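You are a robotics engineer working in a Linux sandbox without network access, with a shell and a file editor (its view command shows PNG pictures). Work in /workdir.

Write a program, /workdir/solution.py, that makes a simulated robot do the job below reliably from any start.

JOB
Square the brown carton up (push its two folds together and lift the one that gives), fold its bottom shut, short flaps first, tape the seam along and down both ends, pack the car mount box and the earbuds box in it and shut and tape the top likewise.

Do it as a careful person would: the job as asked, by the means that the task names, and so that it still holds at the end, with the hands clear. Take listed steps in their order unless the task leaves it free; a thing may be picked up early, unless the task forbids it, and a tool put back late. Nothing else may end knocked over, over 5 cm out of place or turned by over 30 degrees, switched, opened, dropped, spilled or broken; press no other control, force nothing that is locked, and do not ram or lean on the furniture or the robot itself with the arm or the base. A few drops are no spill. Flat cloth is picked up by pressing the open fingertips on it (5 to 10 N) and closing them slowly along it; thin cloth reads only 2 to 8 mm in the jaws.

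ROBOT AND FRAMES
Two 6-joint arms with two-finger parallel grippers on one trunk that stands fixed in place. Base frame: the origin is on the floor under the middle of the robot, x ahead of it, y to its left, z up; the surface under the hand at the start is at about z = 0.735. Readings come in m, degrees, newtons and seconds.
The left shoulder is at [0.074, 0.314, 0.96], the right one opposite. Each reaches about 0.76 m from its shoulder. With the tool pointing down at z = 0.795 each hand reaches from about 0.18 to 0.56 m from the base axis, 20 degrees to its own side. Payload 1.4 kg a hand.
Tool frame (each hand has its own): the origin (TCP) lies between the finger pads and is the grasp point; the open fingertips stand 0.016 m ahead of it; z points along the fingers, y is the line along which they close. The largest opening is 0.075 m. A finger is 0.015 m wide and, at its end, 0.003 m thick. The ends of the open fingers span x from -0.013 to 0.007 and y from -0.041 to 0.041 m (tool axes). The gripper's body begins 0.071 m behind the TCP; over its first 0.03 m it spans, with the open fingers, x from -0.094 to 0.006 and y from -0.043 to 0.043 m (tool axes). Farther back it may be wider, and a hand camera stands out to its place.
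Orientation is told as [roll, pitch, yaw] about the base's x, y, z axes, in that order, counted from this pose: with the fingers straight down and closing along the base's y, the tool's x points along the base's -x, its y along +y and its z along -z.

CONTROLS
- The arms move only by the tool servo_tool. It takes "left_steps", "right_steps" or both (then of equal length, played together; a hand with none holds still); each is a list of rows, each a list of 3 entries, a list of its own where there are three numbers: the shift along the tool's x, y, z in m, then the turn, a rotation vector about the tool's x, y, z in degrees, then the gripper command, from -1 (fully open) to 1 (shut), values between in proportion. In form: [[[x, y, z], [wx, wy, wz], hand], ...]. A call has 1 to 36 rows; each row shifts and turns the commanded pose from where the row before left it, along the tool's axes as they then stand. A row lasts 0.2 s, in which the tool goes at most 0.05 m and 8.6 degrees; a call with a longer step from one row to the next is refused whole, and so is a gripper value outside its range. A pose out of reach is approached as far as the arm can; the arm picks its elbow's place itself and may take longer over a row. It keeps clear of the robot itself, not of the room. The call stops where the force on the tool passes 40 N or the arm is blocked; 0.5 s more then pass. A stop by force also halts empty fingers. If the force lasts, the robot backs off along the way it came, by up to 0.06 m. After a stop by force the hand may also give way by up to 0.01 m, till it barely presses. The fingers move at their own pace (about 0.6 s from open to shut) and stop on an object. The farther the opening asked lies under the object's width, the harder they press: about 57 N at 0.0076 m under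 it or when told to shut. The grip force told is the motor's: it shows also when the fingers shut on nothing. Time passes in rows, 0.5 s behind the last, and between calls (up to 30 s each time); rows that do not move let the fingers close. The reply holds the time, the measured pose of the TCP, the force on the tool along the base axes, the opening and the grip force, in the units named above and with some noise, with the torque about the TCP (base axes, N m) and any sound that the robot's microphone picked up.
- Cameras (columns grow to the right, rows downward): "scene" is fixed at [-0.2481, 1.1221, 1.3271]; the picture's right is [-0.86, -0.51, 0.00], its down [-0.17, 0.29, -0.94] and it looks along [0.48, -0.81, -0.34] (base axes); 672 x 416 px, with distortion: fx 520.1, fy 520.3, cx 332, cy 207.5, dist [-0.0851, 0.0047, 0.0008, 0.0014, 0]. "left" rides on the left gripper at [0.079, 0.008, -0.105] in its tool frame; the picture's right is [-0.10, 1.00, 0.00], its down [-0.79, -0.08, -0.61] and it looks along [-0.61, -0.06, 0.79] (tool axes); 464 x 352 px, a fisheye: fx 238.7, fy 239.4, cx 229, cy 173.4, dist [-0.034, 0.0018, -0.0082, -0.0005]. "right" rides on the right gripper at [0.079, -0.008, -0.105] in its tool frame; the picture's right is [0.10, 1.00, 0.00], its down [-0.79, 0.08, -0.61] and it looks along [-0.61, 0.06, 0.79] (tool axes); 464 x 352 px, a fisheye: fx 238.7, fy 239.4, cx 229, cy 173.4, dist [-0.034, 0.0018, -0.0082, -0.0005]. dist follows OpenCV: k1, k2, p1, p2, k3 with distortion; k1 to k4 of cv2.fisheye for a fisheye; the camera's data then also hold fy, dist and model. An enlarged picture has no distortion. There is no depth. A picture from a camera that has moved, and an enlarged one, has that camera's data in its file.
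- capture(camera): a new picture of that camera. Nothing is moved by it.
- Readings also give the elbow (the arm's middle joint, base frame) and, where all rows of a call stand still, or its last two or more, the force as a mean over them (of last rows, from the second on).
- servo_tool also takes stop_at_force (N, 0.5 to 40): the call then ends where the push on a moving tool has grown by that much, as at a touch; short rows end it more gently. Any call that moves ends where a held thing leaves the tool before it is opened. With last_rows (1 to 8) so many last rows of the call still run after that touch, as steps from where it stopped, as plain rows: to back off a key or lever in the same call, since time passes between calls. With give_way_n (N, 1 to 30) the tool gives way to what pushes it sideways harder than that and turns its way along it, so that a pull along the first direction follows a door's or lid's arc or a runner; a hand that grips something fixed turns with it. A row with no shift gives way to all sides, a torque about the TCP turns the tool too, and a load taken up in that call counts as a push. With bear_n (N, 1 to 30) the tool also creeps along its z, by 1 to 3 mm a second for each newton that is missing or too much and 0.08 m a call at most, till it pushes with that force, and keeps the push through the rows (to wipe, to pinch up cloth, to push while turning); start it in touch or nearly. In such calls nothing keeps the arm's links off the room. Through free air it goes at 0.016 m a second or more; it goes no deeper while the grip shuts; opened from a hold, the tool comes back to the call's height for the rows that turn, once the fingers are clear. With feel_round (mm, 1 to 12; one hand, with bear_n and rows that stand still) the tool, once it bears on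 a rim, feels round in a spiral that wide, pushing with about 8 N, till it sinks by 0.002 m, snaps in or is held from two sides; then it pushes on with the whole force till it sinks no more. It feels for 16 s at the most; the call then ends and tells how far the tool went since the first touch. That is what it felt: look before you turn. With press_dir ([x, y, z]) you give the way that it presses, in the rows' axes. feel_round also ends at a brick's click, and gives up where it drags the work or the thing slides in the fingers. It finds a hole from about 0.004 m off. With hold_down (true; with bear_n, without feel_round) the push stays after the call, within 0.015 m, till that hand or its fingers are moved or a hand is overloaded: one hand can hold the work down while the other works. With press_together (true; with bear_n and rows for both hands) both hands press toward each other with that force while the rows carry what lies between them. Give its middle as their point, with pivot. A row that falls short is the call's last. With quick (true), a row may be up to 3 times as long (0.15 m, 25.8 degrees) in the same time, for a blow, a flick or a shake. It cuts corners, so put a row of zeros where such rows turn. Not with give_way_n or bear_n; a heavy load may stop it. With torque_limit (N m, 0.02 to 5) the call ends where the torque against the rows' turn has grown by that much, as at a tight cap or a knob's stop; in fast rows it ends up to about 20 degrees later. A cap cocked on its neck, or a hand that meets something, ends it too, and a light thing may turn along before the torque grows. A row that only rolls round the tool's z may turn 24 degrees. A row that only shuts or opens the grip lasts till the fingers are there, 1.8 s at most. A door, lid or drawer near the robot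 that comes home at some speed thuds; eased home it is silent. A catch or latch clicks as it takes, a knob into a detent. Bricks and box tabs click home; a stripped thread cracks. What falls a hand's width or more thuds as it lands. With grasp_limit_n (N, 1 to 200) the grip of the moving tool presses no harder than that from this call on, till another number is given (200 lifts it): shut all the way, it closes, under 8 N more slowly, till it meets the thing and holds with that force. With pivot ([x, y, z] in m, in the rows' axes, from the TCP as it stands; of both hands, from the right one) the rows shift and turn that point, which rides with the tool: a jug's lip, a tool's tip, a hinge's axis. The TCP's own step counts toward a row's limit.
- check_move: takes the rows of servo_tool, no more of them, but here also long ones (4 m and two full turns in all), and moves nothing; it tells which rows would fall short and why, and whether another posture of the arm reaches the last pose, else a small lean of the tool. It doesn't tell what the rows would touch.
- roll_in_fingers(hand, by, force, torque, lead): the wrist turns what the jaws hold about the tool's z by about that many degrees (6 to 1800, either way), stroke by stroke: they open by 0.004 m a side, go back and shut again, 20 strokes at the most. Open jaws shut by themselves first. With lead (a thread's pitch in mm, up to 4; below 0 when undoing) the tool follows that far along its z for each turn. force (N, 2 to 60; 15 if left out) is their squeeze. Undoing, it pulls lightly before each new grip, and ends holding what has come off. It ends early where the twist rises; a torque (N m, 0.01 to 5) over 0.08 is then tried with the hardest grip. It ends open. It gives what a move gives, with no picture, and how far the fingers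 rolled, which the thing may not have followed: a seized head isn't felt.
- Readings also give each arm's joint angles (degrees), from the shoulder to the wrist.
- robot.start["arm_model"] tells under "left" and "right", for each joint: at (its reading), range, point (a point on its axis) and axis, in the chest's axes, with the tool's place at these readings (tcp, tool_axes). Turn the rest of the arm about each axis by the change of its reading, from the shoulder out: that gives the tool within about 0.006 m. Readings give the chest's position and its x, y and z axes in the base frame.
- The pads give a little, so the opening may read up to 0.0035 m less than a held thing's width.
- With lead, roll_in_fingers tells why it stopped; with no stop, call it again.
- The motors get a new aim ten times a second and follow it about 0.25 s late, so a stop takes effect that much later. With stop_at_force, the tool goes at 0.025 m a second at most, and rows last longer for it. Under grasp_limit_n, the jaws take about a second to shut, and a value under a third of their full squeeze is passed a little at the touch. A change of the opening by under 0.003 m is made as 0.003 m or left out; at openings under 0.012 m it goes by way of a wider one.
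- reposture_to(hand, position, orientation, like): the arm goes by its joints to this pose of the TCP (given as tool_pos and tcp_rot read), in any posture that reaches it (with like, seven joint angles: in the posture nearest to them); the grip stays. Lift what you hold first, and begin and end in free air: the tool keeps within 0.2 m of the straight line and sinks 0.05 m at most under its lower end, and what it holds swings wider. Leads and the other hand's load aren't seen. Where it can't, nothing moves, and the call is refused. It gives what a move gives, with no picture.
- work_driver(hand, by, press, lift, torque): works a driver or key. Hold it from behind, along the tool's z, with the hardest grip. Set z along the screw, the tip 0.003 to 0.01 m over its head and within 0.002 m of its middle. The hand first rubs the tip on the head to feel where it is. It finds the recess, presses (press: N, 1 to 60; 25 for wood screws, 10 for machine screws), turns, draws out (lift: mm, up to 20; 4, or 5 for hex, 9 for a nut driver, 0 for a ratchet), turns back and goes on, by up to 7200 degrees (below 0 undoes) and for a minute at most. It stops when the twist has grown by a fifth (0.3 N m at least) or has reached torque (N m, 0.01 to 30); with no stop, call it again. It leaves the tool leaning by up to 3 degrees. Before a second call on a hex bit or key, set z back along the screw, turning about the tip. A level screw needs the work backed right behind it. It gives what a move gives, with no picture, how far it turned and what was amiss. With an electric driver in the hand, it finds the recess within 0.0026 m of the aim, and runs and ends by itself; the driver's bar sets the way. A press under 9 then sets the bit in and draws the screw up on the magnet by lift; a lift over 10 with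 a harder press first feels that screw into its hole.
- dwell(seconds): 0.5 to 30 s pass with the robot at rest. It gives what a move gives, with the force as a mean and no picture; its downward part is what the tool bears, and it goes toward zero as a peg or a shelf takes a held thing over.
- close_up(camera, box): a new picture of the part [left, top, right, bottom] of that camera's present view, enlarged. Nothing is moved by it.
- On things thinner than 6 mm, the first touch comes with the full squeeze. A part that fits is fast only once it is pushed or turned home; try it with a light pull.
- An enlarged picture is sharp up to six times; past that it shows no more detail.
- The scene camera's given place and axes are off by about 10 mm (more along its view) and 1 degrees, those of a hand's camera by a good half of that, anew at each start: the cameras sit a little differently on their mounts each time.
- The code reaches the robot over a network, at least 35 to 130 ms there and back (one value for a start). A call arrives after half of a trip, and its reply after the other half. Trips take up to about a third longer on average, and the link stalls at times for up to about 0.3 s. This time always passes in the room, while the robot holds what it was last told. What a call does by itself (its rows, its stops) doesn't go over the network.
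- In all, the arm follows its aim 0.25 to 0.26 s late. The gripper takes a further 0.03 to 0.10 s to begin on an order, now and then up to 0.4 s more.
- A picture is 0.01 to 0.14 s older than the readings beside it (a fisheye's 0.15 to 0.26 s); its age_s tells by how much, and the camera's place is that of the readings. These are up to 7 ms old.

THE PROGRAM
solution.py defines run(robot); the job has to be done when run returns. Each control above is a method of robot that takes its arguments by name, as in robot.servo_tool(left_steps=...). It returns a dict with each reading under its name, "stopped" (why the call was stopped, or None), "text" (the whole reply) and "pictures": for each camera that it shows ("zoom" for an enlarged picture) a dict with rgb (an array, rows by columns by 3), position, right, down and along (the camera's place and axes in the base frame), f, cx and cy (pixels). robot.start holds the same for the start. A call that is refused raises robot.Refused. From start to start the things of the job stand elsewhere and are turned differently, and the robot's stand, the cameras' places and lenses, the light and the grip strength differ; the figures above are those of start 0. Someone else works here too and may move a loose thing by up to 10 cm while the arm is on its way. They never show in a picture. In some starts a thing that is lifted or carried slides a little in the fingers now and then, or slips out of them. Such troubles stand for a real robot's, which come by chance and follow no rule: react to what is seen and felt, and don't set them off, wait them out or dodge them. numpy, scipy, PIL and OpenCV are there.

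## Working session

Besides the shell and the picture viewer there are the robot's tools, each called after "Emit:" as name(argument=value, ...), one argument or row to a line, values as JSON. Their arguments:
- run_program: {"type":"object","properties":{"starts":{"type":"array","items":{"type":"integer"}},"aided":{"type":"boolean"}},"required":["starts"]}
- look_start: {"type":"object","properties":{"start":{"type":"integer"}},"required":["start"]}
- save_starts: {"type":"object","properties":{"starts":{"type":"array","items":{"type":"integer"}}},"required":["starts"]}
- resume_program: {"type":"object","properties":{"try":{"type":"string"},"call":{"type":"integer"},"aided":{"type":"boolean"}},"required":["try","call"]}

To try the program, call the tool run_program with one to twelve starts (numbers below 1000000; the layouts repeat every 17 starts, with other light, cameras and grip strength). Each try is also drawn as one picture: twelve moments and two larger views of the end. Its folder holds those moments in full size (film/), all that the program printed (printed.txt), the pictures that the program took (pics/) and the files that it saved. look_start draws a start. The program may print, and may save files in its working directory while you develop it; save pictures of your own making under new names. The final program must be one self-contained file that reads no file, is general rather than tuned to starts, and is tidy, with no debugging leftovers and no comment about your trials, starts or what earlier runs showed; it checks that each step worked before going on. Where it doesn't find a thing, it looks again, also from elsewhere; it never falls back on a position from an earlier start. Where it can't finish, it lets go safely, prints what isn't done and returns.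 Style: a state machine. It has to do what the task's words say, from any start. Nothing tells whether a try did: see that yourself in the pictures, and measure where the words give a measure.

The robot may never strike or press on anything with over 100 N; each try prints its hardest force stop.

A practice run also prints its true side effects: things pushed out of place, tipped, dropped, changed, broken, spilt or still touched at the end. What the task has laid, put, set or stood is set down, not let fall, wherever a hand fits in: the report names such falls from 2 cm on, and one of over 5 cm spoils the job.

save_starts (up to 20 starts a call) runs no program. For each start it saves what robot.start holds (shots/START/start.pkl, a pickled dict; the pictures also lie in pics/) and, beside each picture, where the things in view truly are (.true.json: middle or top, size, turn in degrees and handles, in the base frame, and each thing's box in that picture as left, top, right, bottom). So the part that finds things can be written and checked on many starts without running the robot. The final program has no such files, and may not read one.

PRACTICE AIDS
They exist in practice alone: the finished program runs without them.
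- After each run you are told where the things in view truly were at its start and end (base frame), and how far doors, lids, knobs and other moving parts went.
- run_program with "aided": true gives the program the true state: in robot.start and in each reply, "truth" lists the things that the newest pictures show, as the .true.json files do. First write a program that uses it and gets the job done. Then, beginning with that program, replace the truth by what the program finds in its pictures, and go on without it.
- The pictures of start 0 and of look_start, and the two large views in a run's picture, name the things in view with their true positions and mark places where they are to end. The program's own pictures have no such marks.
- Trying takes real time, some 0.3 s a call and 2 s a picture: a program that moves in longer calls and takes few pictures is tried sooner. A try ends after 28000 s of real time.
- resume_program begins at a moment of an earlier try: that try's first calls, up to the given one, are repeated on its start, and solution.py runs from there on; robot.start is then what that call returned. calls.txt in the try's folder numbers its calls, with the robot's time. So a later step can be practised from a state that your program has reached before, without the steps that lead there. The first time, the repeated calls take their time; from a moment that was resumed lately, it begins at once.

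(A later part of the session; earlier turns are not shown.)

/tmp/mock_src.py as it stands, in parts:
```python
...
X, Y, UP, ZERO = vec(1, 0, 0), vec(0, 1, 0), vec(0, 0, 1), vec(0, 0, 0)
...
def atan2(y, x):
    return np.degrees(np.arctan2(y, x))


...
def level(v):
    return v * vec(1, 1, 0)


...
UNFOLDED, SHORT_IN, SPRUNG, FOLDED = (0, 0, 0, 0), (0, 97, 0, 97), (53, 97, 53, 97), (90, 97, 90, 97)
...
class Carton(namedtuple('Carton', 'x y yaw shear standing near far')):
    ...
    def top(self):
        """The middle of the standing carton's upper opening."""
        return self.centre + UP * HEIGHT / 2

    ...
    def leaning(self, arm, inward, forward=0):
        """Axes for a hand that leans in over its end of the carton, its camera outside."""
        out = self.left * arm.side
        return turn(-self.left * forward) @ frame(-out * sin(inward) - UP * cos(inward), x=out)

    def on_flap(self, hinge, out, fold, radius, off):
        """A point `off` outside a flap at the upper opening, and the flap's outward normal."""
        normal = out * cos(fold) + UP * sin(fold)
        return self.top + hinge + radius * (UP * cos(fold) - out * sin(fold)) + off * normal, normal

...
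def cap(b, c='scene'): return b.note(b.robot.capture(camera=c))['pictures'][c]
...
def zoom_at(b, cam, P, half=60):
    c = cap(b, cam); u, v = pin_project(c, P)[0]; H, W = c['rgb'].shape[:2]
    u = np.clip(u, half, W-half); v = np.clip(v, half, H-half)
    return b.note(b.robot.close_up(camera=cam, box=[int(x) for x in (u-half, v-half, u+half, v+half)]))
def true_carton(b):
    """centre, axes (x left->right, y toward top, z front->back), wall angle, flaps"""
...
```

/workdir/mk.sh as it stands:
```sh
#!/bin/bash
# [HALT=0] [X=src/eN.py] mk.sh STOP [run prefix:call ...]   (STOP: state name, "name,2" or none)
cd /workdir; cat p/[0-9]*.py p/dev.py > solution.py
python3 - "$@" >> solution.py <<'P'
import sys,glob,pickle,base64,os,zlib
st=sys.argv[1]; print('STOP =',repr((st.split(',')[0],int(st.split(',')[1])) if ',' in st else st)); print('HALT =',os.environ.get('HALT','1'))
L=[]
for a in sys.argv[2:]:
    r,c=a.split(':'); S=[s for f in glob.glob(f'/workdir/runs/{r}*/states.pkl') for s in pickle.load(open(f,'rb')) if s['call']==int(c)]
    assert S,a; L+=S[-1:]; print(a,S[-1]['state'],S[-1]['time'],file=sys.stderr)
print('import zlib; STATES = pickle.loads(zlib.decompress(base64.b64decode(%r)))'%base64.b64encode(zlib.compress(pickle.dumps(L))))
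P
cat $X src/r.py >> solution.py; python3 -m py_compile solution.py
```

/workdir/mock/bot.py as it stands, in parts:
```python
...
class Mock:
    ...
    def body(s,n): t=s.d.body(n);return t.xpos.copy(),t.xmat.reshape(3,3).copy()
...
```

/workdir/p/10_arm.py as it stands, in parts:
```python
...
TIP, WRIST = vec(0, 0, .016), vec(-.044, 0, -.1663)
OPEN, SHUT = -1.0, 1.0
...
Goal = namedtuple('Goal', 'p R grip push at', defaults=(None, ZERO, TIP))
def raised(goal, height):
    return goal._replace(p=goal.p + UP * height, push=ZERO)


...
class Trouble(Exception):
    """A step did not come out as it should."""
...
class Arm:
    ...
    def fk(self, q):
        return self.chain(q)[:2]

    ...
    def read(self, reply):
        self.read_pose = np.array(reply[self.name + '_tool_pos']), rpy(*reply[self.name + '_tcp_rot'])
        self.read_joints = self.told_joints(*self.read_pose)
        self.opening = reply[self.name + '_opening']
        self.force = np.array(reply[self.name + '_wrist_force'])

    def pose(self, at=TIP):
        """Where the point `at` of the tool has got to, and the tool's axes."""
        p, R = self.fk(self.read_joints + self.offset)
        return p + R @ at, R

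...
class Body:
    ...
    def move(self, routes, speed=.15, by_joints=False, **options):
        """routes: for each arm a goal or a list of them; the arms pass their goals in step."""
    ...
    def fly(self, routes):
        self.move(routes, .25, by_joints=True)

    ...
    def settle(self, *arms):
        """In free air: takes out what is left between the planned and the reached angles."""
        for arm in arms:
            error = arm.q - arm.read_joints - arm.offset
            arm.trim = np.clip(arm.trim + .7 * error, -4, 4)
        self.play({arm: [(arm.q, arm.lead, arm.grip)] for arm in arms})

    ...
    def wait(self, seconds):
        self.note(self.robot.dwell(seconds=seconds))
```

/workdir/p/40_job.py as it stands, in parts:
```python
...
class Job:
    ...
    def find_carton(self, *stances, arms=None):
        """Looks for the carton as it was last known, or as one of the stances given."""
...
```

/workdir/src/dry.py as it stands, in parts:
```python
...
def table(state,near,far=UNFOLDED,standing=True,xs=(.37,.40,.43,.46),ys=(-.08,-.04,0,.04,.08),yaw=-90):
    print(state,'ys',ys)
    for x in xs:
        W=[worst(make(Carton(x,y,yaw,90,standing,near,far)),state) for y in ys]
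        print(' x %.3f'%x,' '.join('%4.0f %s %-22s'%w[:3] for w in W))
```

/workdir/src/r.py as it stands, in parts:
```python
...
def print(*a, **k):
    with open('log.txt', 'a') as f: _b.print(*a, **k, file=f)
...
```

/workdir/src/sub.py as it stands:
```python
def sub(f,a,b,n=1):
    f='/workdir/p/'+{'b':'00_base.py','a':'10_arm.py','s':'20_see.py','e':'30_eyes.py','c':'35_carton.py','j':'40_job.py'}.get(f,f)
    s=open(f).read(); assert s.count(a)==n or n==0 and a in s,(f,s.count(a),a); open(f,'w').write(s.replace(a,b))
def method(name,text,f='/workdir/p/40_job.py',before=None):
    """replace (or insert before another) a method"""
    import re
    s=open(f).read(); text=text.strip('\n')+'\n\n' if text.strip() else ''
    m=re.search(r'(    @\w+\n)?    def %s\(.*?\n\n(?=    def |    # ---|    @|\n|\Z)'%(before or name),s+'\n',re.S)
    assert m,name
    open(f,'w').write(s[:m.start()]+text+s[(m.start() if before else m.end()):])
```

```bash
cd /workdir; cat p/20_see.py
```

```text
# ---------------------------------------------------------------- models of things

BOARD_TOP = .741
LENGTH, WIDTH, HEIGHT, FLAP, CARD = .22, .15, .101, .076, .0036
BOXES = {'car mount box': ('purple', vec(.105, .055, .048)),
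         'earbuds box': ('yellow', vec(.075, .054, .032))}

# A thing is a list of blocks; `axes` holds a block's axes as columns, `half` its half sizes.
Block = namedtuple('Block', 'centre axes half colour')

# Shares of red and of blue in each colour, in light in which the board is grey.
COLOURS = {'card': (.418, .243), 'purple': (.384, .358), 'yellow': (.477, .16), 'red': (.592, .188),
           'tape': (.505, .161), 'white': (.35, .315), 'board': (1 / 3, 1 / 3), 'table': (1 / 3, 1 / 3)}


def board_blocks(x, y, yaw):
    return [Block(vec(x, y, BOARD_TOP - .003), turn(UP * yaw), vec(.23, .49, .003), 'board')]


def carton_blocks(centre, axes, shear=90.0, near=(0, 0, 0, 0), far=(0, 0, 0, 0)):
    """Walls and flaps. The axes run along the long walls, from the far opening to the near one,
    and across; near and far are the flaps' folds at the two openings, a long flap first."""
    along, mouth, across = axes.T
    side = WIDTH * (along * cos(shear) + across * sin(shear))
    corners = [centre + along * LENGTH * a + side * b for a, b in ((-.5, -.5), (.5, -.5), (.5, .5), (-.5, .5))]
    blocks = []
    for k in range(4):
        a, b = corners[k], corners[(k + 1) % 4]
        run, half = unit(b - a), norm(b - a) / 2
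        out = cross(mouth, run)
        middle, hinge = (a + b + out * CARD) / 2, HEIGHT / 2 - .004 * (k % 2)
        blocks.append(Block(middle, np.stack([run, mouth, out], 1), vec(half, hinge, CARD / 2), 'card'))
        for end, fold in ((mouth, near[k]), (-mouth, far[k])):
            way = end * cos(fold) - out * sin(fold)
            blocks.append(Block(middle + end * hinge + way * FLAP / 2, np.stack([run, way, cross(run, way)], 1),
                                vec(half - .003, FLAP / 2, CARD / 2), 'card'))
    return blocks


def flat_blocks(x, y, yaw):
    return carton_blocks(vec(x, y, BOARD_TOP + .0062), turn(UP * yaw), 2.0)


def box_blocks(name, x, y, yaw, foot=BOARD_TOP):
    """A box and the pale band at one end of its top."""
    (colour, size), axes = BOXES[name], turn(UP * yaw)
    return [Block(vec(x, y, foot + size[2] / 2), axes, size / 2, colour),
            Block(vec(x, y, foot + size[2]) + axes[:, 0] * size[0] * .438, axes, size * (.063, .502, .004), 'white')]


def disc_blocks(centre, axes, radius, half, colour):
    size = vec(radius * .99, radius * .265, half)
    return [Block(centre, axes @ turn(UP * angle), size, colour) for angle in range(0, 180, 30)]


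def gun_blocks(handle, axes):
    """The axes run from the handle to the nose, toward the roll, and up when the gun lies."""
    roll = handle + axes @ vec(.1205, .024, 0)
    return ([Block(handle, axes, half, 'red') for half in vec((.063, .0115, .011), (.063, .008, .0145))]
            + disc_blocks(roll, axes, .0525, .024, 'tape') + disc_blocks(roll + axes[:, 2] * .024, axes, .037, .001, 'red'))


def stacked(blocks):
    return [np.array(part) for part in list(zip(*blocks))[:3]]


def first_hit(blocks, eye, rays):
    """For each ray the block that it meets first (-1: none), that block's face and the distance."""
    centres, axes, halves = stacked(blocks)
    start = np.einsum('bi,bij->bj', eye - centres, axes)
    ways = np.einsum('ni,bij->nbj', rays, axes) + 1e-12
    one, two = (-halves - start) / ways, (halves - start) / ways
    entries = np.minimum(one, two)
    entry = entries.max(2)
    entry[(entry > np.maximum(one, two).min(2)) | (entry < 0)] = np.inf
    rows, block = np.arange(len(rays)), entry.argmin(1)
    face, depth = entries[rows, block].argmax(1), entry[rows, block]
    return np.where(np.isfinite(depth), block, -1), axes[block, :, face], depth


def edge_points(blocks, spacing):
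    """Points on the blocks' edges: the block, the place in its half sizes and the edge's axis."""
    owners, places, runs = [], [], []
    for index, block in enumerate(blocks):
        for axis in range(3):
            count = int(2 * block.half[axis] / (spacing * (2 if block.colour == 'board' else 1)))
            for signs in itertools.product((-1, 1), repeat=2) if count > 1 else ():
                place = np.tile(np.insert(vec(*signs), axis, 0), (count, 1))
                place[:, axis] = (np.arange(count) + .5) / count * 2 - 1
                places.append(place)
                owners += [index] * count
                runs += [axis] * count
    return np.array(owners), np.concatenate(places), np.array(runs)


def placed(blocks, owners, places):
    centres, axes, halves = stacked(blocks)
    return centres[owners] + np.einsum('nij,nj->ni', axes[owners], places * halves[owners])


# ---------------------------------------------------------------- pictures

class View:
    """A fisheye picture and its camera: `eye`, `axes` (right, down, along) and the lens's `zoom`."""

    def __init__(self, picture):
        self.lens = picture
        self.eye, self.zoom = np.array(picture['position']), 1.0
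        self.axes = frame(picture['along'], x=np.array(picture['right']))
        self.rgb = cv2.GaussianBlur(picture['rgb'].astype(np.float32), (0, 0), .7) + 4
        self.uncover()
        self.balance(np.ones(3))

    def uncover(self):
        rows, columns = np.indices(self.rgb.shape[:2])
        self.hidden = np.uint8(np.hypot(columns - self.lens['cx'], rows - self.lens['cy']) > self.lens['f'])

    def balance(self, grey):
        rgb = self.rgb / (grey / grey.mean()).astype(np.float32)
        total = rgb.sum(2)
        self.features = np.dstack([rgb[..., 0] / total, rgb[..., 2] / total, np.log(total)])

    def project(self, points, pose=None):
        eye, axes, zoom = pose or (self.eye, self.axes, self.zoom)
        x, y, z = ((np.atleast_2d(points) - eye) @ axes).T
        radius = np.hypot(x, y) + 1e-12
        angle = np.minimum(np.arctan2(radius, z), 1.3)
        scale = zoom * angle * np.polyval([*self.lens['dist'][::-1], 1], angle ** 2) / radius
        return np.stack([self.lens['cx'] + self.lens['f'] * x * scale,
                         self.lens['cy'] + self.lens['fy'] * y * scale], 1)

    def hide(self, points, margin=4):
        """Marks the outline of a part of the robot as not to be trusted."""
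        points = points[(points - self.eye) @ self.axes[:, 2] > .01]
        if len(points) > 2:
            hull = cv2.convexHull(self.project(points).round().astype(np.int32))
            cv2.fillConvexPoly(self.hidden, hull, 1)
            cv2.polylines(self.hidden, [hull], True, 1, 2 * margin)

    def sample(self, pixels):
        """The features at these pixels, and whether they can be trusted."""
        x, y = np.float32(pixels[..., 0]), np.float32(pixels[..., 1])
        hidden = cv2.remap(self.hidden, x, y, cv2.INTER_NEAREST, borderValue=1)
        return cv2.remap(self.features, x, y, cv2.INTER_LINEAR, borderMode=cv2.BORDER_REPLICATE), hidden == 0

    def look_at(self, points):
        """As sample, for an array of rows of points in space."""
        flat = points.reshape(-1, 3)
        pixels = np.where(((flat - self.eye) @ self.axes[:, 2])[:, None] > 0, self.project(flat), -9)
        return self.sample(pixels.reshape(*points.shape[:2], 2))

    def edges(self, blocks, reach, spacing=.008, inner=True):
        """Looks up to `reach` pixels across each visible edge of the blocks for it in the picture."""
        owners, places, runs = edge_points(blocks, spacing)
        points = placed(blocks, owners, places)
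        rays = points - self.eye
        depth = np.linalg.norm(rays, axis=1)
        aside = np.cross(rays, stacked(blocks)[1][owners, :, runs])
        aside *= (.8 * depth / self.lens['f'] / (np.linalg.norm(aside, axis=1) + 1e-9))[:, None]
        a, face_a, depth_a = first_hit(blocks, self.eye, rays - aside)
        b, face_b, depth_b = first_hit(blocks, self.eye, rays + aside)
        names = np.array([block.colour for block in blocks] + ['table'])
        tints = np.array([COLOURS[name] for name in names])
        change = tints[b] - tints[a]
        contrast = np.linalg.norm(change, axis=1)
        rim = (names[a] == 'board') * 1.0 * (b < 0) - (names[b] == 'board') * 1.0 * (a < 0)
        crease = inner & (names[a] == 'card') & (names[b] == 'card') & (abs((face_a * face_b).sum(1)) < .8)
        own = ((a == owners) & (abs(depth_a - 1) < .03)) | ((b == owners) & (abs(depth_b - 1) < .03))
        front = np.minimum(depth_a, depth_b) > .97
        keep = own & front & ((contrast > .03) | (rim != 0) | crease) & (rays @ self.axes[:, 2] > .25 * depth)
        if not keep.any():
            return None
        dark = (names[a] == 'purple') * 1.0 - (names[b] == 'purple')
        weights = np.c_[change * ((1 - .6 * abs(dark)) / (contrast ** 2 + 1e-9))[:, None],
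                        rim / .4 + crease / .5 + dark][keep]
        points, runs = points[keep], stacked(blocks)[1][owners, :, runs][keep]
        pixels = self.project(points)
        normals = (self.project(points + runs * 1e-3) - pixels) @ [[0, 1], [-1, 0]]
        normals *= np.sign(((self.project(points + aside[keep]) - pixels) * normals).sum(1))[:, None]
        normals /= np.linalg.norm(normals, axis=1)[:, None] + 1e-12
        steps = np.arange(-reach - 2, reach + 3)
        features, trusted = self.sample(pixels[:, None] + normals[:, None] * steps[:, None])
        profile = np.einsum('nsk,nk->ns', features, weights)
        rise = profile[:, 3:] + profile[:, 2:-1] - profile[:, 1:-2] - profile[:, :-3]
        rise = np.where(crease[keep, None], abs(rise), rise) / 1.4
        rise *= trusted[:, 3:] & trusted[:, :-3]
        middle = steps[1:-2] + .5
        best = (np.minimum(rise, 1 + rise / 20) * (1 - .4 * (middle / (reach + 1)) ** 2))[:, 1:-1].argmax(1) + 1
        rows = np.arange(len(best))
        low, top, high = rise[rows, best - 1], rise[rows, best], rise[rows, best + 1]
        shift = middle[best] + np.clip((high - low) / (2 * np.maximum(2 * top - low - high, 1e-6)), -1, 1)
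        seen = trusted[:, reach + 2]
        return Edges(owners[keep][seen], places[keep][seen], normals[seen],
                     (pixels + normals * shift[:, None])[seen], np.clip(top * 2.5 - .4, 0, 1)[seen], shift[seen])


Edges = namedtuple('Edges', 'owners places normals found strength shift')


def linear(function, x, units):
    """A function's value at x, and its slopes per unit of each number."""
    value = function(x)
    return value, np.array([function(x + step) - value for step in np.diag(units / 100)]).T * 100


def fit(views, build, poses, guess, spread, reaches, start=None, extra=lambda x: [], **options):
    """The numbers x for which the blocks build(x), seen from poses(x), lie best on the views' edges.
    `spread` tells how far off each number of the guess may be; extra(x) are other misses, in their
    own spreads. Also gives the last edges found."""
    guess, spread = np.array(guess, float), np.array(spread, float)
    x = np.array(guess if start is None else start)
    for reach in reaches:
        blocks, found = build(x), []
        for view, pose in zip(views, poses(x)):
            view.eye, view.axes, view.zoom = pose
            found.append(view.edges(blocks, reach, **options))

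        def misses(x):
            blocks = build(x)
            return np.concatenate([[]] + [
                ((view.project(placed(blocks, e.owners, e.places), pose) - e.found) * e.normals).sum(1)
                for view, pose, e in zip(views, poses(x), found) if e])

        def doubts(x):
            return np.r_[(x - guess) / spread, extra(x)]

        strength = np.concatenate([[]] + [e.strength for e in found if e])
        (miss, slopes), (doubt, leanings) = linear(misses, x, spread), linear(doubts, x, spread)
        step = np.zeros(len(x))
        for scale in np.geomspace(max(reach / 1.5, .8), max(reach / 8, .6), 6):
            weight = strength / (1 + ((miss + slopes @ step) / scale) ** 2) ** 2 / max(reach, 3) ** 2
            step = -np.linalg.solve(slopes.T * weight @ slopes + leanings.T @ leanings,
                                    slopes.T * weight @ miss + leanings.T @ doubt)
        x += step * spread
    return x, found


def likeness(features, colours):
    """How near the features are to these colours; the strong red may be paled by a glint."""
    tint, wanted = features[..., :2] - 1 / 3, np.array(colours) - 1 / 3
    full = np.linalg.norm(wanted, axis=-1) + 1e-9
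    share = np.clip((tint * wanted).sum(-1) / full ** 2, np.where(full > .27, .4, 1), 1)
    return np.exp(-((tint - share[..., None] * wanted) ** 2).sum(-1) / np.clip(.7 * full, .03, .045) ** 2)


def moved(points, places):
    """The points for each of the places (x, y, yaw) of the thing that they belong to."""
    x, y, z = points.T
    c, s = cos(places[:, 2:]), sin(places[:, 2:])
    return np.stack([places[:, :1] + c * x - s * y, places[:, 1:2] + s * x + c * y, z + 0 * c], -1)


def grid(middle, spans, steps):
    axes = [m + np.arange(-span, span + step / 2, step) for m, span, step in zip(middle, spans, steps)]
    return np.stack(np.meshgrid(*axes), -1).reshape(-1, len(axes))


def coloured(views, blocks, places):
    """How well the pictures show the blocks' colours with the thing at each of these places."""
    owners, spots, _ = edge_points(blocks, max(block.half.max() for block in blocks) / 3)
    points, tints = placed(blocks, owners, spots * .85), np.array([COLOURS[block.colour] for block in blocks])
    bare = (tints[first_hit(blocks, UP * 9, points - UP * 9)[0]] == tints[owners]).all(1)
    chosen = np.nonzero(bare)[0][np.linspace(0, bare.sum() - 1, 70).astype(int)]
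    points, colours, scores = points[chosen], tints[owners[chosen]], []
    for some in np.array_split(places, len(places) // 5000 + 1):
        seen = [view.look_at(moved(points, some)) for view in views]
        scores.append(sum(((likeness(features, colours) - .3) * trusted).mean(1) for features, trusted in seen))
    return np.concatenate(scores) / len(views) / .7


def support(found, slack=2.5):
    """The share of the edges in view that the pictures show where they should be, and the weight
    of that evidence."""
    shown = np.concatenate([[]] + [(e.strength > .3) & (abs(e.shift) < slack) for e in found if e])
    return shown.sum() / (len(shown) + 8), (shown - .4).sum()
```

```bash
cd /workdir; cat src/dry.py; cat mock/job.py | head -80; ls mock
```

```text
"""kinematic dry run: margins of every planned point"""
import glob,pickle,types,sys,os
for f in sorted(glob.glob('/workdir/p/[0-9]*.py')): exec(open(f).read())
np.set_printoptions(precision=3,suppress=True,linewidth=220)
ST=pickle.load(open('/workdir/shots/0/start.pkl','rb'))
LOG=[]
_j=Arm.joints
def where():
    f=sys._getframe(2)
    while f and (f.f_code.co_name in('move','fly','leg','duration','<listcomp>','<genexpr>','<dictcomp>','joints','play','insist','settle','grip','max') ): f=f.f_back
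    return '%s:%d'%(f.f_code.co_name,f.f_lineno)
def joints(s,g):
    LOG.append((s.ease(g),s.name[0],where(),g.p.round(3),angles(g.R).round(),_j(s,g).round()));return _j(s,g)
Arm.joints=joints
def play(s,plans,**o):
    for a,pl in plans.items():
        a.q,a.lead,a.grip=pl[-1];a.read_joints=a.q.copy();a.opening=(1-a.grip)/2*.075
        if o.get('grasp_limit_n') and a.grip==SHUT: a.opening=s.width
    s.time+=len(pl)*.2+.7;s.sounds+='rip'
Body.play=play;Body.wait=lambda s,t:setattr(s,'time',s.time+t)
def make(carton,board=(.45,-.08,0)):
    job=Job(types.SimpleNamespace(start=ST));job.board=vec(*board);job.bench=vec(.435,-.01,0);job.carton=carton;job.right.wall=board[1]-.6
    job.eyes.take=lambda a:None
    job.match=lambda st:(1,st[0])
    def spot(name,v,g,s): job.body.width=.023 if name==GUN else .054;return np.array(g)
    job.spot=spot;job.places={GUN:GUN_REST.copy(),'car mount box':vec(.4,.3,10),'earbuds box':vec(.3,.42,30)};job.gun_home=vec(.36,-.55,10)
    for a in job.arms: a.q=vec(*REST);a.read_joints=a.q.copy()
    return job
def worst(job,state):
    del LOG[:]
    try: getattr(job,state)()
    except Trouble as t: print('T',t,end=' ')
    return min([l for l in LOG if 'find_c' not in l[2]],key=lambda l:l[0])
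def table(state,near,far=UNFOLDED,standing=True,xs=(.37,.40,.43,.46),ys=(-.08,-.04,0,.04,.08),yaw=-90):
    print(state,'ys',ys)
    for x in xs:
        W=[worst(make(Carton(x,y,yaw,90,standing,near,far)),state) for y in ys]
        print(' x %.3f'%x,' '.join('%4.0f %s %-22s'%w[:3] for w in W))
"""python3 mock/job.py START [first state] [last state] : the job in the mock with oracle perception; snapshots in mock/snap"""
import sys,time,glob,traceback;sys.path.insert(0,'/workdir/mock')
from bot import *
src=''.join(open(f).read() for f in sorted(glob.glob('/workdir/p/[0-9]*.py')))+open('/workdir/p/dev.py').read()
open('/tmp/mock_src.py','w').write(src)
import importlib.util
spec=importlib.util.spec_from_file_location('mock_src','/tmp/mock_src.py');S=importlib.util.module_from_spec(spec);sys.modules['mock_src']=S;spec.loader.exec_module(S)
N=int(sys.argv[1]);first=int(sys.argv[2]) if len(sys.argv)>2 else 0;last=int(sys.argv[3]) if len(sys.argv)>3 else 99
_h=Mock.hinges
def hinges(s): _h(s);s.m.qpos_spring[s.m.joint('right wall').qposadr]=0
Mock.hinges=hinges
r=Mock(N,lay={'car mount box':(.3,.445,-80),'earbuds box':(.46,.445,-90)} if os.environ.get('FAR') else None,film=.5);m,d=r.m,r.d
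vec,UP=S.vec,S.UP
r.peak={f:0 for f in FLAPS};r.taped=set()
def hinge_hook(s):
    for f in FLAPS:
        j=m.joint(f);a=d.joint(f).qpos[0];sg=1
        if f in s.taped: m.jnt_stiffness[j.id]=3;m.qpos_spring[j.qposadr]=np.pi/2;continue
        s.peak[f]=max(s.peak[f],a);m.jnt_stiffness[j.id]=.25 if f[0] in 'fb' else .12;m.dof_frictionloss[j.dofadr]=.01
        m.qpos_spring[j.qposadr]=(.6 if f[0] in 'fb' else .68)*s.peak[f] if s.peak[f]>.7 else 0
    j=m.joint('right wall')
    m.qpos_spring[j.qposadr]=1.6 if d.joint('right wall').qpos[0]>.35 else 0
    m.jnt_stiffness[j.id]=.2
    if s.taped: m.jnt_stiffness[j.id]=10
    if s.taped: m.qpos_spring[j.qposadr]=np.pi/2
r.hook=hinge_hook;state='survey';t0=1e9
def yaw_of(v): return np.degrees(np.arctan2(v[1],v[0]))
def oracle_carton(stances):
    c,R,a,_=S.true_carton(job.body);standing=abs(R[2,1])>.7
    st=next((s for s in stances if s.standing==standing),None)
    if st is None: raise S.Trouble('oracle: stance')
    yaw=st.yaw+S.wrap(yaw_of(R[:,0])-st.yaw,180)
    axes=S.turn(UP*yaw)@S.turn(S.X*90*standing);side=R@vec(S.cos(a),0,S.sin(a));side*=np.sign(side@axes[:,2])
    return st._replace(x=c[0],y=c[1],yaw=yaw,shear=S.atan2(side@axes[:,2],side@axes[:,0]))
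def thing(name):
    p,R=r.body('gun' if name==S.GUN else name)
    return vec(p[0],p[1],yaw_of(R[:,0]) if name==S.GUN else S.wrap(yaw_of(R[:,1]),180))
class Eyes:
    def __init__(s,body): s.body=body
    def take(s,arm): s.body.note(r.capture(arm.name))
    def calibrate(s,views):
        c=oracle_carton([S.Carton(0,0,-60,2,False,0,0)]);return vec(*c[:3]),vec(*r.lay['board'],0),1
S.Eyes=Eyes
def look(s,stances): 
    try:
        c=oracle_carton(stances)
        if os.environ.get('V'): print('  see',np.round(c[:4],3))
        return 1,c
    except S.Trouble: return 0,None
S.Job.match=look
def spot(s,name,views,guess,spans):
    p=thing(name)
    if name!=S.GUN: p[2]=guess[2]+S.wrap(p[2]-guess[2],180)
    return p
S.Job.spot=spot
_rs=S.Job.run_strip
def run_strip(s):
    R=r.body('carton')[1];e='top' if R[2,1]>0 else 'bottom'
    r.taped|={f'front {e} flap',f'back {e} flap'};_rs(s)
S.Job.run_strip=run_strip
def teleport(c,R):
    for n in('right wall','left wall','back wall'): d.joint(n).qpos=np.pi/2
    d.joint('carton').qpos=[*(c-R@vec(0,0,.075)),*Rot.from_matrix(R).as_quat()[[3,0,1,2]]];d.qvel[:]=0;r.run(.5)
_sq=S.Job.square
def square(s):
    o=_sq(s);teleport(vec(s.carton.x,s.carton.y,.741+.0775),Rz(-90));return o
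S.Job.square=square
_tu=S.Job.tip_up
def tip_up(s):
    o=_tu(s);teleport(vec(.435,.025,.8685),S.turn(S.Y*90)@Rz(-90));s.find_carton();return o
S.Job.tip_up=tip_up
job=S.Job(r);state='survey';os.makedirs('/workdir/mock/snap',exist_ok=True)
def snap(k): return f'/workdir/mock/snap/{N}_{k}.pkl'
KEYS='cmd grip glim aim qt peak taped'.split()
if first:
    D=pickle.load(open(snap(first),'rb'));d.qpos[:]=D['qpos'];d.time=D['t'];m.qpos_spring[:]=D['spring'];r.nextf=d.time;r.frames=[]
    for k in KEYS: setattr(r,k,D[k])
    S.load_job(job,D['job']);state=D['state'];r.run(.2);job.body.note(r.reply())
def step(state):
    try: return getattr(job,state)()
bot.py
job.py
model.py
run.py
run2.py
smoke.py
snap
```

```bash
cd /workdir; cat > /tmp/ed.py <<'E'
exec(open('/workdir/src/sub.py').read())
method('fold_long_flaps','''
    def fold_long_flaps(self):
        """The right hand draws the far flap down while the left one braces the carton, and then
        holds the carton by that flap while the left one pushes the near flap down."""
        carton, left, right = self.carton, self.left, self.right

        def hinge(arm):
            return -carton.away * arm.side * .0765, -carton.away * arm.side

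        def finger(arm, fold, press=0, off=.005):
            p, normal = carton.on_flap(*hinge(arm), fold, .06, off)
            forward = np.interp(fold, (0, 90), (22, 8) if arm is right else (20, 2))
            return Goal(p + carton.left * arm.side * .03, carton.leaning(arm, 45, forward), SHUT,
                        -normal * press * np.interp(fold, (0, 35, 90), (1.5, 5, 9.5)))

        def brace(push, off=.004):
            p = carton.on_flap(*hinge(left), 0, -.008, off)[0]
            return Goal(p - carton.left * .015, carton.leaning(left, 38, 32), SHUT, -level(push))

        def fold_of(arm):
            return np.degrees(np.arccos(np.clip((arm.pose()[0][2] - carton.top[2] - .005) / .06, -1, 1)))

        def press_home(arm):
            for press in (1.25, 1.5):
                if fold_of(arm) < 84:
                    self.body.move({arm: finger(arm, 90, press)}, .05)

        self.body.fly({left: raised(brace(ZERO, .045), .1), right: raised(finger(right, 0, off=.035), .04)})
        self.body.move({left: brace(ZERO, .025), right: finger(right, 0, off=.03)})
        self.body.settle(left, right)
        arc = [finger(right, 0, off=.012)] + [finger(right, fold, 1) for fold in range(0, 91, 15)]
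        self.body.move({left: [brace(goal.push) for goal in arc], right: arc}, .05)
        press_home(right)
        if fold_of(right) > 70:
            self.body.move({left: [brace(ZERO, .025), finger(left, 0, off=.025)]})
            self.body.move({left: [finger(left, 0)] + [finger(left, fold, 1) for fold in range(0, 91, 15)]}, .05)
            press_home(left)
            self.body.wait(8)
            away = {left: [finger(left, 70, off=.01), raised(finger(left, 50, off=.04), .05)]}
        else:
            away = {left: [brace(ZERO, .03), raised(brace(ZERO, .045), .1)]}
        fold = fold_of(right)
        self.body.move({right: [finger(right, fold * .8, off=.01), raised(finger(right, fold * .6, off=.04), .05)], **away}, .1)
        folds = itertools.product((53, 10), (97,), (53, 10), (97,))
        if self.find_carton(*[carton._replace(near=near) for near in folds]).near != SPRUNG:
            raise Trouble('the long flaps do not go down')
        return 'tape' if self.gun_home is not None else 'turn_gun'
''')
E
python3 /tmp/ed.py; python3 - <<'E'
exec(open('/workdir/src/dry.py').read())
table('fold_long_flaps',SHORT_IN,xs=(.39,.42,.445,.47))
table('fold_long_flaps',SHORT_IN,FOLDED,xs=(.39,.42,.445,.47))
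E
```

```text
fold_long_flaps ys (-0.08, -0.04, 0, 0.04, 0.08)
 x 0.390   29 r fold_long_flaps:454      34 r fold_long_flaps:454      37 r fold_long_flaps:454      32 l fold_long_flaps:440      26 l fold_long_flaps:440   
 x 0.420   26 r fold_long_flaps:454      31 r fold_long_flaps:454      33 r fold_long_flaps:454      34 r fold_long_flaps:439      26 r fold_long_flaps:439   
 x 0.445   23 r fold_long_flaps:454      27 r fold_long_flaps:454      29 r fold_long_flaps:454      22 r fold_long_flaps:439       9 r fold_long_flaps:439   
 x 0.470   19 r fold_long_flaps:454      20 r fold_long_flaps:439      13 r fold_long_flaps:439      -1 r fold_long_flaps:439     -21 r fold_long_flaps:439   
fold_long_flaps ys (-0.08, -0.04, 0, 0.04, 0.08)
 x 0.390   12 l fold_long_flaps:440      12 l fold_long_flaps:443      12 l fold_long_flaps:446      12 l fold_long_flaps:443      12 l fold_long_flaps:440   
 x 0.420   25 l fold_long_flaps:446      25 l fold_long_flaps:443      25 l fold_long_flaps:443      25 l fold_long_flaps:443      20 l fold_long_flaps:440   
 x 0.445   38 l fold_long_flaps:446      38 l fold_long_flaps:443      37 l fold_long_flaps:443      30 l fold_long_flaps:440      24 l fold_long_flaps:443   
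 x 0.470   37 r fold_long_flaps:454      40 r fold_long_flaps:454      37 r fold_long_flaps:439      31 r fold_long_flaps:440      21 r fold_long_flaps:439   
```

```bash
cd /workdir; ./mk.sh spin 051_start3:117 051_start7:98 055_start0:84 055_start7:96 056_start12:128; ls runs | tail -8; nproc
```

```text
052_start3
053_start7
054_start3
055_start0
055_start12
055_start5
055_start7
056_start12
2051_start3:117 fold_long_flaps 222.1
051_start7:98 fold_long_flaps 195.9
055_start0:84 fold_long_flaps 175.1
055_start7:96 fold_long_flaps 195.1
056_start12:128 fold_long_flaps 240.9
```

Emit:
resume_program(
  try="051_start3",
  call=117,
  aided=true,
)

```text
start 3: the program ran to its end; ended at 249 s after 11 calls; force stops 0; side effects: none; picture: runs/057_start3/film.png
truly, at the start (base frame, m): brown carton middle [0.328, -0.148, 0.743], turned -90.0 degrees; car mount box middle [0.257, 0.044, 0.765], turned -131.0 degrees; brown carton inside top [0.284, -0.148, 0.819], turned -90.0 degrees; earbuds box middle [0.46, 0.151, 0.757], turned 121.0 degrees; brown carton back wall middle [0.329, -0.298, 0.752], turned to 178.0 degrees (shut 90.0, open 0.0); packing board middle [0.378, -0.223, 0.738], turned -90.0 degrees; brown carton back bottom flap middle [0.24, -0.298, 0.752], turned to 0.0 degrees (shut 90.0, open 0.0); brown carton back top flap middle [0.417, -0.297, 0.752], turned to 0.0 degrees (shut 90.0, open 0.0); brown carton left wall middle [0.328, -0.113, 0.749], turned to 2.0 degrees (shut 90.0, open 0.0); brown carton front bottom flap middle [0.24, -0.148, 0.743], turned to 0.0 degrees (shut 90.0, open 0.0); brown carton front top flap middle [0.417, -0.148, 0.743], turned to 0.0 degrees (shut 90.0, open 0.0); brown carton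 left bottom flap middle [0.243, -0.113, 0.749], turned to 0.0 degrees (shut 90.0, open 0.0); brown carton left top flap middle [0.413, -0.112, 0.749], turned to 0.0 degrees (shut 90.0, open 0.0); short pink lead middle [0.419, 0.588, 0.737]; narrow pink plug middle [0.502, 0.569, 0.739], turned -90.0 degrees; short blue lead middle [0.419, 0.673, 0.737]
truly, at the end (base frame, m): brown carton middle [0.369, -0.059, 0.867], turned -91.0 degrees; car mount box middle [0.243, 0.14, 0.765], turned -30.0 degrees; brown carton inside top [0.446, -0.06, 0.912], turned -91.0 degrees; earbuds box middle [0.462, 0.219, 0.757], turned 86.0 degrees; brown carton front bottom flap middle [0.376, -0.059, 0.956], turned to 11.2 degrees (shut 90.0, open 0.0); brown carton right bottom flap middle [0.445, -0.135, 0.913], turned to 91.3 degrees (shut 90.0, open 0.0); brown carton back bottom flap middle [0.492, -0.062, 0.941], turned to 52.9 degrees (shut 90.0, open 0.0); brown carton left bottom flap middle [0.446, 0.013, 0.914], turned to 90.8 degrees (shut 90.0, open 0.0); brown carton right wall middle [0.444, -0.173, 0.867], turned to 89.2 degrees (shut 90.0, open 0.0); brown carton left wall middle [0.447, 0.051, 0.867], turned to 89.2 degrees (shut 90.0, open 0.0); brown carton back wall middle [0.522, -0.063, 0.867], turned to 90.8 degrees (shut 90.0, open 0.0); brown carton right top flap middle [0.444, -0.173, 0.782], turned to 0.0 degrees (shut 90.0, open 0.0); brown carton front top flap middle [0.369, -0.059, 0.779], turned to 0.1 degrees (shut 90.0, open 0.0); brown carton left top flap middle [0.447, 0.051, 0.782], turned to -0.0 degrees (shut 90.0, open 0.0); brown carton back top flap middle [0.519, -0.063, 0.779], turned to 5.4 degrees (shut 90.0, open 0.0); packing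 board middle [0.379, -0.223, 0.738], turned -90.0 degrees
truly, parts that move: brown carton back wall turns from 90 (shut) to 0 (open) degrees: 178 at the start, 90.8 to 178 on the way, 90.8 at the end; brown carton back bottom flap turns from 90 (shut) to 0 (open) degrees: 0 at the start, -1.4 to 90.4 on the way, 52.9 at the end; brown carton back top flap turns from 90 (shut) to 0 (open) degrees: 0 at the start, 0 to 16 on the way, 5.4 at the end; brown carton left wall turns from 90 (shut) to 0 (open) degrees: 2 at the start, 2 to 89.2 on the way, 89.2 at the end; brown carton front bottom flap turns from 90 (shut) to 0 (open) degrees: 0 at the start, -1.4 to 25 on the way, 11.2 at the end; brown carton front top flap turns from 90 (shut) to 0 (open) degrees: 0 at the start, -5 to 2.5 on the way, 0.1 at the end; brown carton left bottom flap turns from 90 (shut) to 0 (open) degrees: 0 at the start, 0 to 91.2 on the way, 90.8 at the end; brown carton left top flap turns from 90 (shut) to 0 (open) degrees: 0 at the start, 0 to 0 on the way, -0 at the end
```

```bash
cd /workdir; grep -v "  spot" runs/057_start3/log.txt; cat runs/057_start3/trace.txt
```

```text
== fold_long_flaps t=222 call 117
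  see #128 q=0.71 (0.445 -0.060 yaw -90 sh 91 UP (53, 97, 10, 97)) 4.1s TRUE [ 0.446 -0.061  0.867] yaw -91 top [-0. -0. -1.] wall 89 {'kb': 53, 'kt': 5, 'fb': 11, 'lb': 91, 'rb': 91}
TROUBLE t=248 call 128 the long flaps do not go down
#118 t=224 fold_long_flaps:1264 l n=7 p [ 0.319 -0.083  1.013] rpy [  39.  -32. -108.] err [ 0. -2.  3.] rot [-0. -0.  0.] F [-1.  2. -0.] o 0.000
#118 t=224 fold_long_flaps:1264 r n=7 p [ 0.553 -0.081  1.018] rpy [-29. -41. 114.] err [ 2. -1. -0.] rot [-0.  0.  0.] F [2. 1. 0.] o 0.000
#119 t=226 fold_long_flaps:1265 l n=4 p [ 0.341 -0.084  0.913] rpy [  39.  -32. -109.] err [ 3. -3.  3.] rot [-0. -0.  0.] F [0. 0. 1.] o 0.000
#119 t=226 fold_long_flaps:1265 r n=4 p [ 0.548 -0.081  0.979] rpy [-30. -41. 115.] err [ 1. -1.  1.] rot [ 0. -0.  0.] F [6. 0. 2.] o 0.000
#120 t=227 fold_long_flaps:1266 l n=1 p [ 0.339 -0.082  0.91 ] rpy [  39.  -32. -108.] err [ 1. -2. -0.] rot [-0. -0.  0.] F [-0. -0.  1.] o 0.000
#120 t=227 fold_long_flaps:1266 r n=1 p [ 0.547 -0.081  0.977] rpy [-30. -41. 115.] err [ 0. -0. -1.] rot [ 0. -0.  0.] F [4. 1. 1.] o 0.000
#121 t=231 fold_long_flaps:1268 l n=16 p [ 0.357 -0.082  0.91 ] rpy [  39.  -32. -109.] err [-2. -3.  0.] rot [-0.  0. -0.] F [ 1. -1.  1.] o 0.000
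#121 t=231 fold_long_flaps:1268 r n=16 p [ 0.462 -0.093  0.921] rpy [-13. -42. 102.] err [ 5. -6. -2.] rot [-2. -1. -1.] F [-3. -0. 11.] o 0.000
#122 t=232 fold_long_flaps:1271 l n=4 p [ 0.334 -0.037  0.981] rpy [  27.  -42. -105.] err [-1. -2.  3.] rot [-0. -0. -0.] F [-2.  1. -3.] o 0.000
#123 t=236 fold_long_flaps:1272 l n=15 p [ 0.386 -0.029  0.921] rpy [ -6. -43. -84.] err [-34.   0.  -2.] rot [ 1.  7. -2.] F [-9.  3. 13.] o 0.000
#125 t=246 fold_long_flaps:1279 r n=7 p [ 0.489 -0.084  1.034] rpy [-18. -44. 107.] err [ 0.  0. -0.] rot [0. 0. 0.] F [-5. -1. -4.] o 0.000
#125 t=246 fold_long_flaps:1279 l n=7 p [ 0.379 -0.035  1.038] rpy [ 15. -44. -97.] err [-1. -3.  0.] rot [-0. -1. -0.] F [-1.  0. -2.] o 0.000
#126 t=248 find_carton:878 l n=6 p [0.292 0.195 1.13 ] rpy [  1. -32. -60.] err [-1.  1. -1.] rot [-0. -1. -0.] F [ 1. -1. -2.] o 0.075
#126 t=248 find_carton:878 r n=6 p [ 0.327 -0.25   1.133] rpy [ -0. -24.  60.] err [-1. -1.  0.] rot [-0. -0. -0.] F [2. 1. 1.] o 0.075
```

View /workdir/runs/057_start3/film.png

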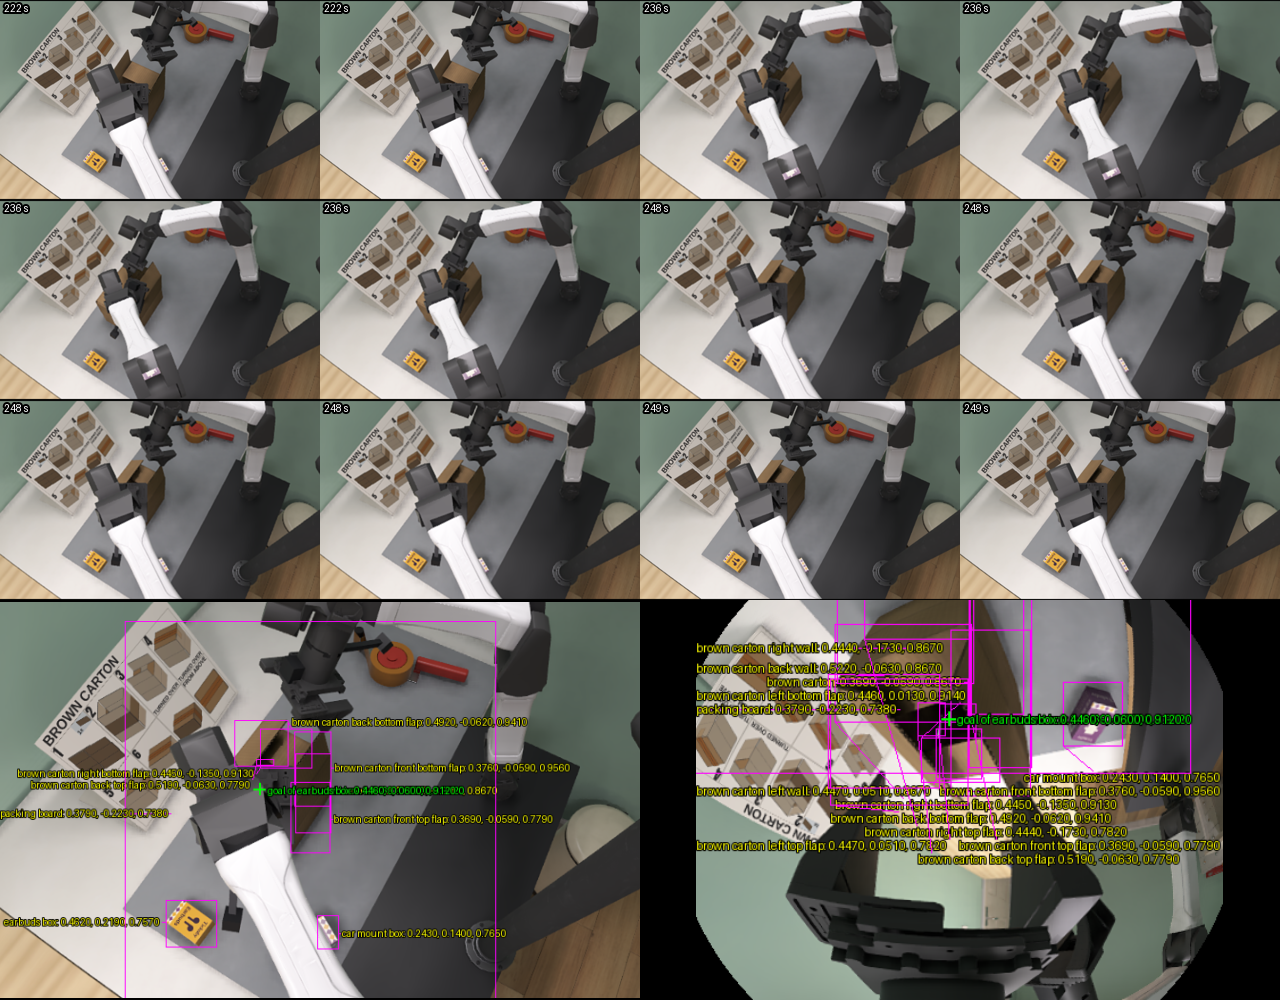

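```bash
cd /workdir; cat > /tmp/x1.py <<'E'

def experiment(job):
    self=job; b=job.body
    carton, left, right = self.carton, self.left, self.right
    def hinge(arm): return -carton.away * arm.side * .0765, -carton.away * arm.side
    def finger(arm, fold, press=0, off=.005):
        p, normal = carton.on_flap(*hinge(arm), fold, .06, off)
        forward = np.interp(fold, (0, 90), (22, 8) if arm is right else (20, 2))
        return Goal(p + carton.left * arm.side * .03, carton.leaning(arm, 45, forward), SHUT,
                    -normal * press * np.interp(fold, (0, 35, 90), (1.5, 5, 9.5)))
    def brace(push, off=.004):
        p = carton.on_flap(*hinge(left), 0, -.008, off)[0]
        return Goal(p - carton.left * .015, carton.leaning(left, 38, 32), SHUT, -level(push))
    def rep(tag):
        cap(b); c,R,a,f=true_carton(b)
        s=''
        for arm in job.arms:
            p,_=arm.pose(); p1,R1=arm.fk(arm.q); s+=' %s tip %s err %s F %s'%(arm.name[0],p,((p-p1-R1@TIP)*1000).round(),arm.force.round())
        print(tag,'c',c,'top',R[:,1].round(2),'yaw %.0f'%atan2(R[1,0],R[0,0]),f,s)
    print('carton',carton[:4],carton.top)
    self.body.fly({left: raised(brace(ZERO, .045), .1), right: raised(finger(right, 0, off=.035), .04)})
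    self.body.move({left: brace(ZERO, .025), right: finger(right, 0, off=.03)})
    self.body.settle(left, right)
    rep('start')
    for fold in range(0,91,15):
        g=finger(right,fold,1); b.move({left:brace(g.push),right:g},.05); rep('R%d'%fold)
    self.body.move({left: [brace(ZERO, .025), finger(left, 0, off=.025)]})
    for fold in range(0,61,15):
        b.move({left:finger(left,fold,1)},.05); rep('L%d'%fold)
    zoom_at(b,'scene',carton.top,70)
E
X=/tmp/x1.py ./mk.sh spin 051_start3:117
```

```text
051_start3:117 fold_long_flaps 222.1
```

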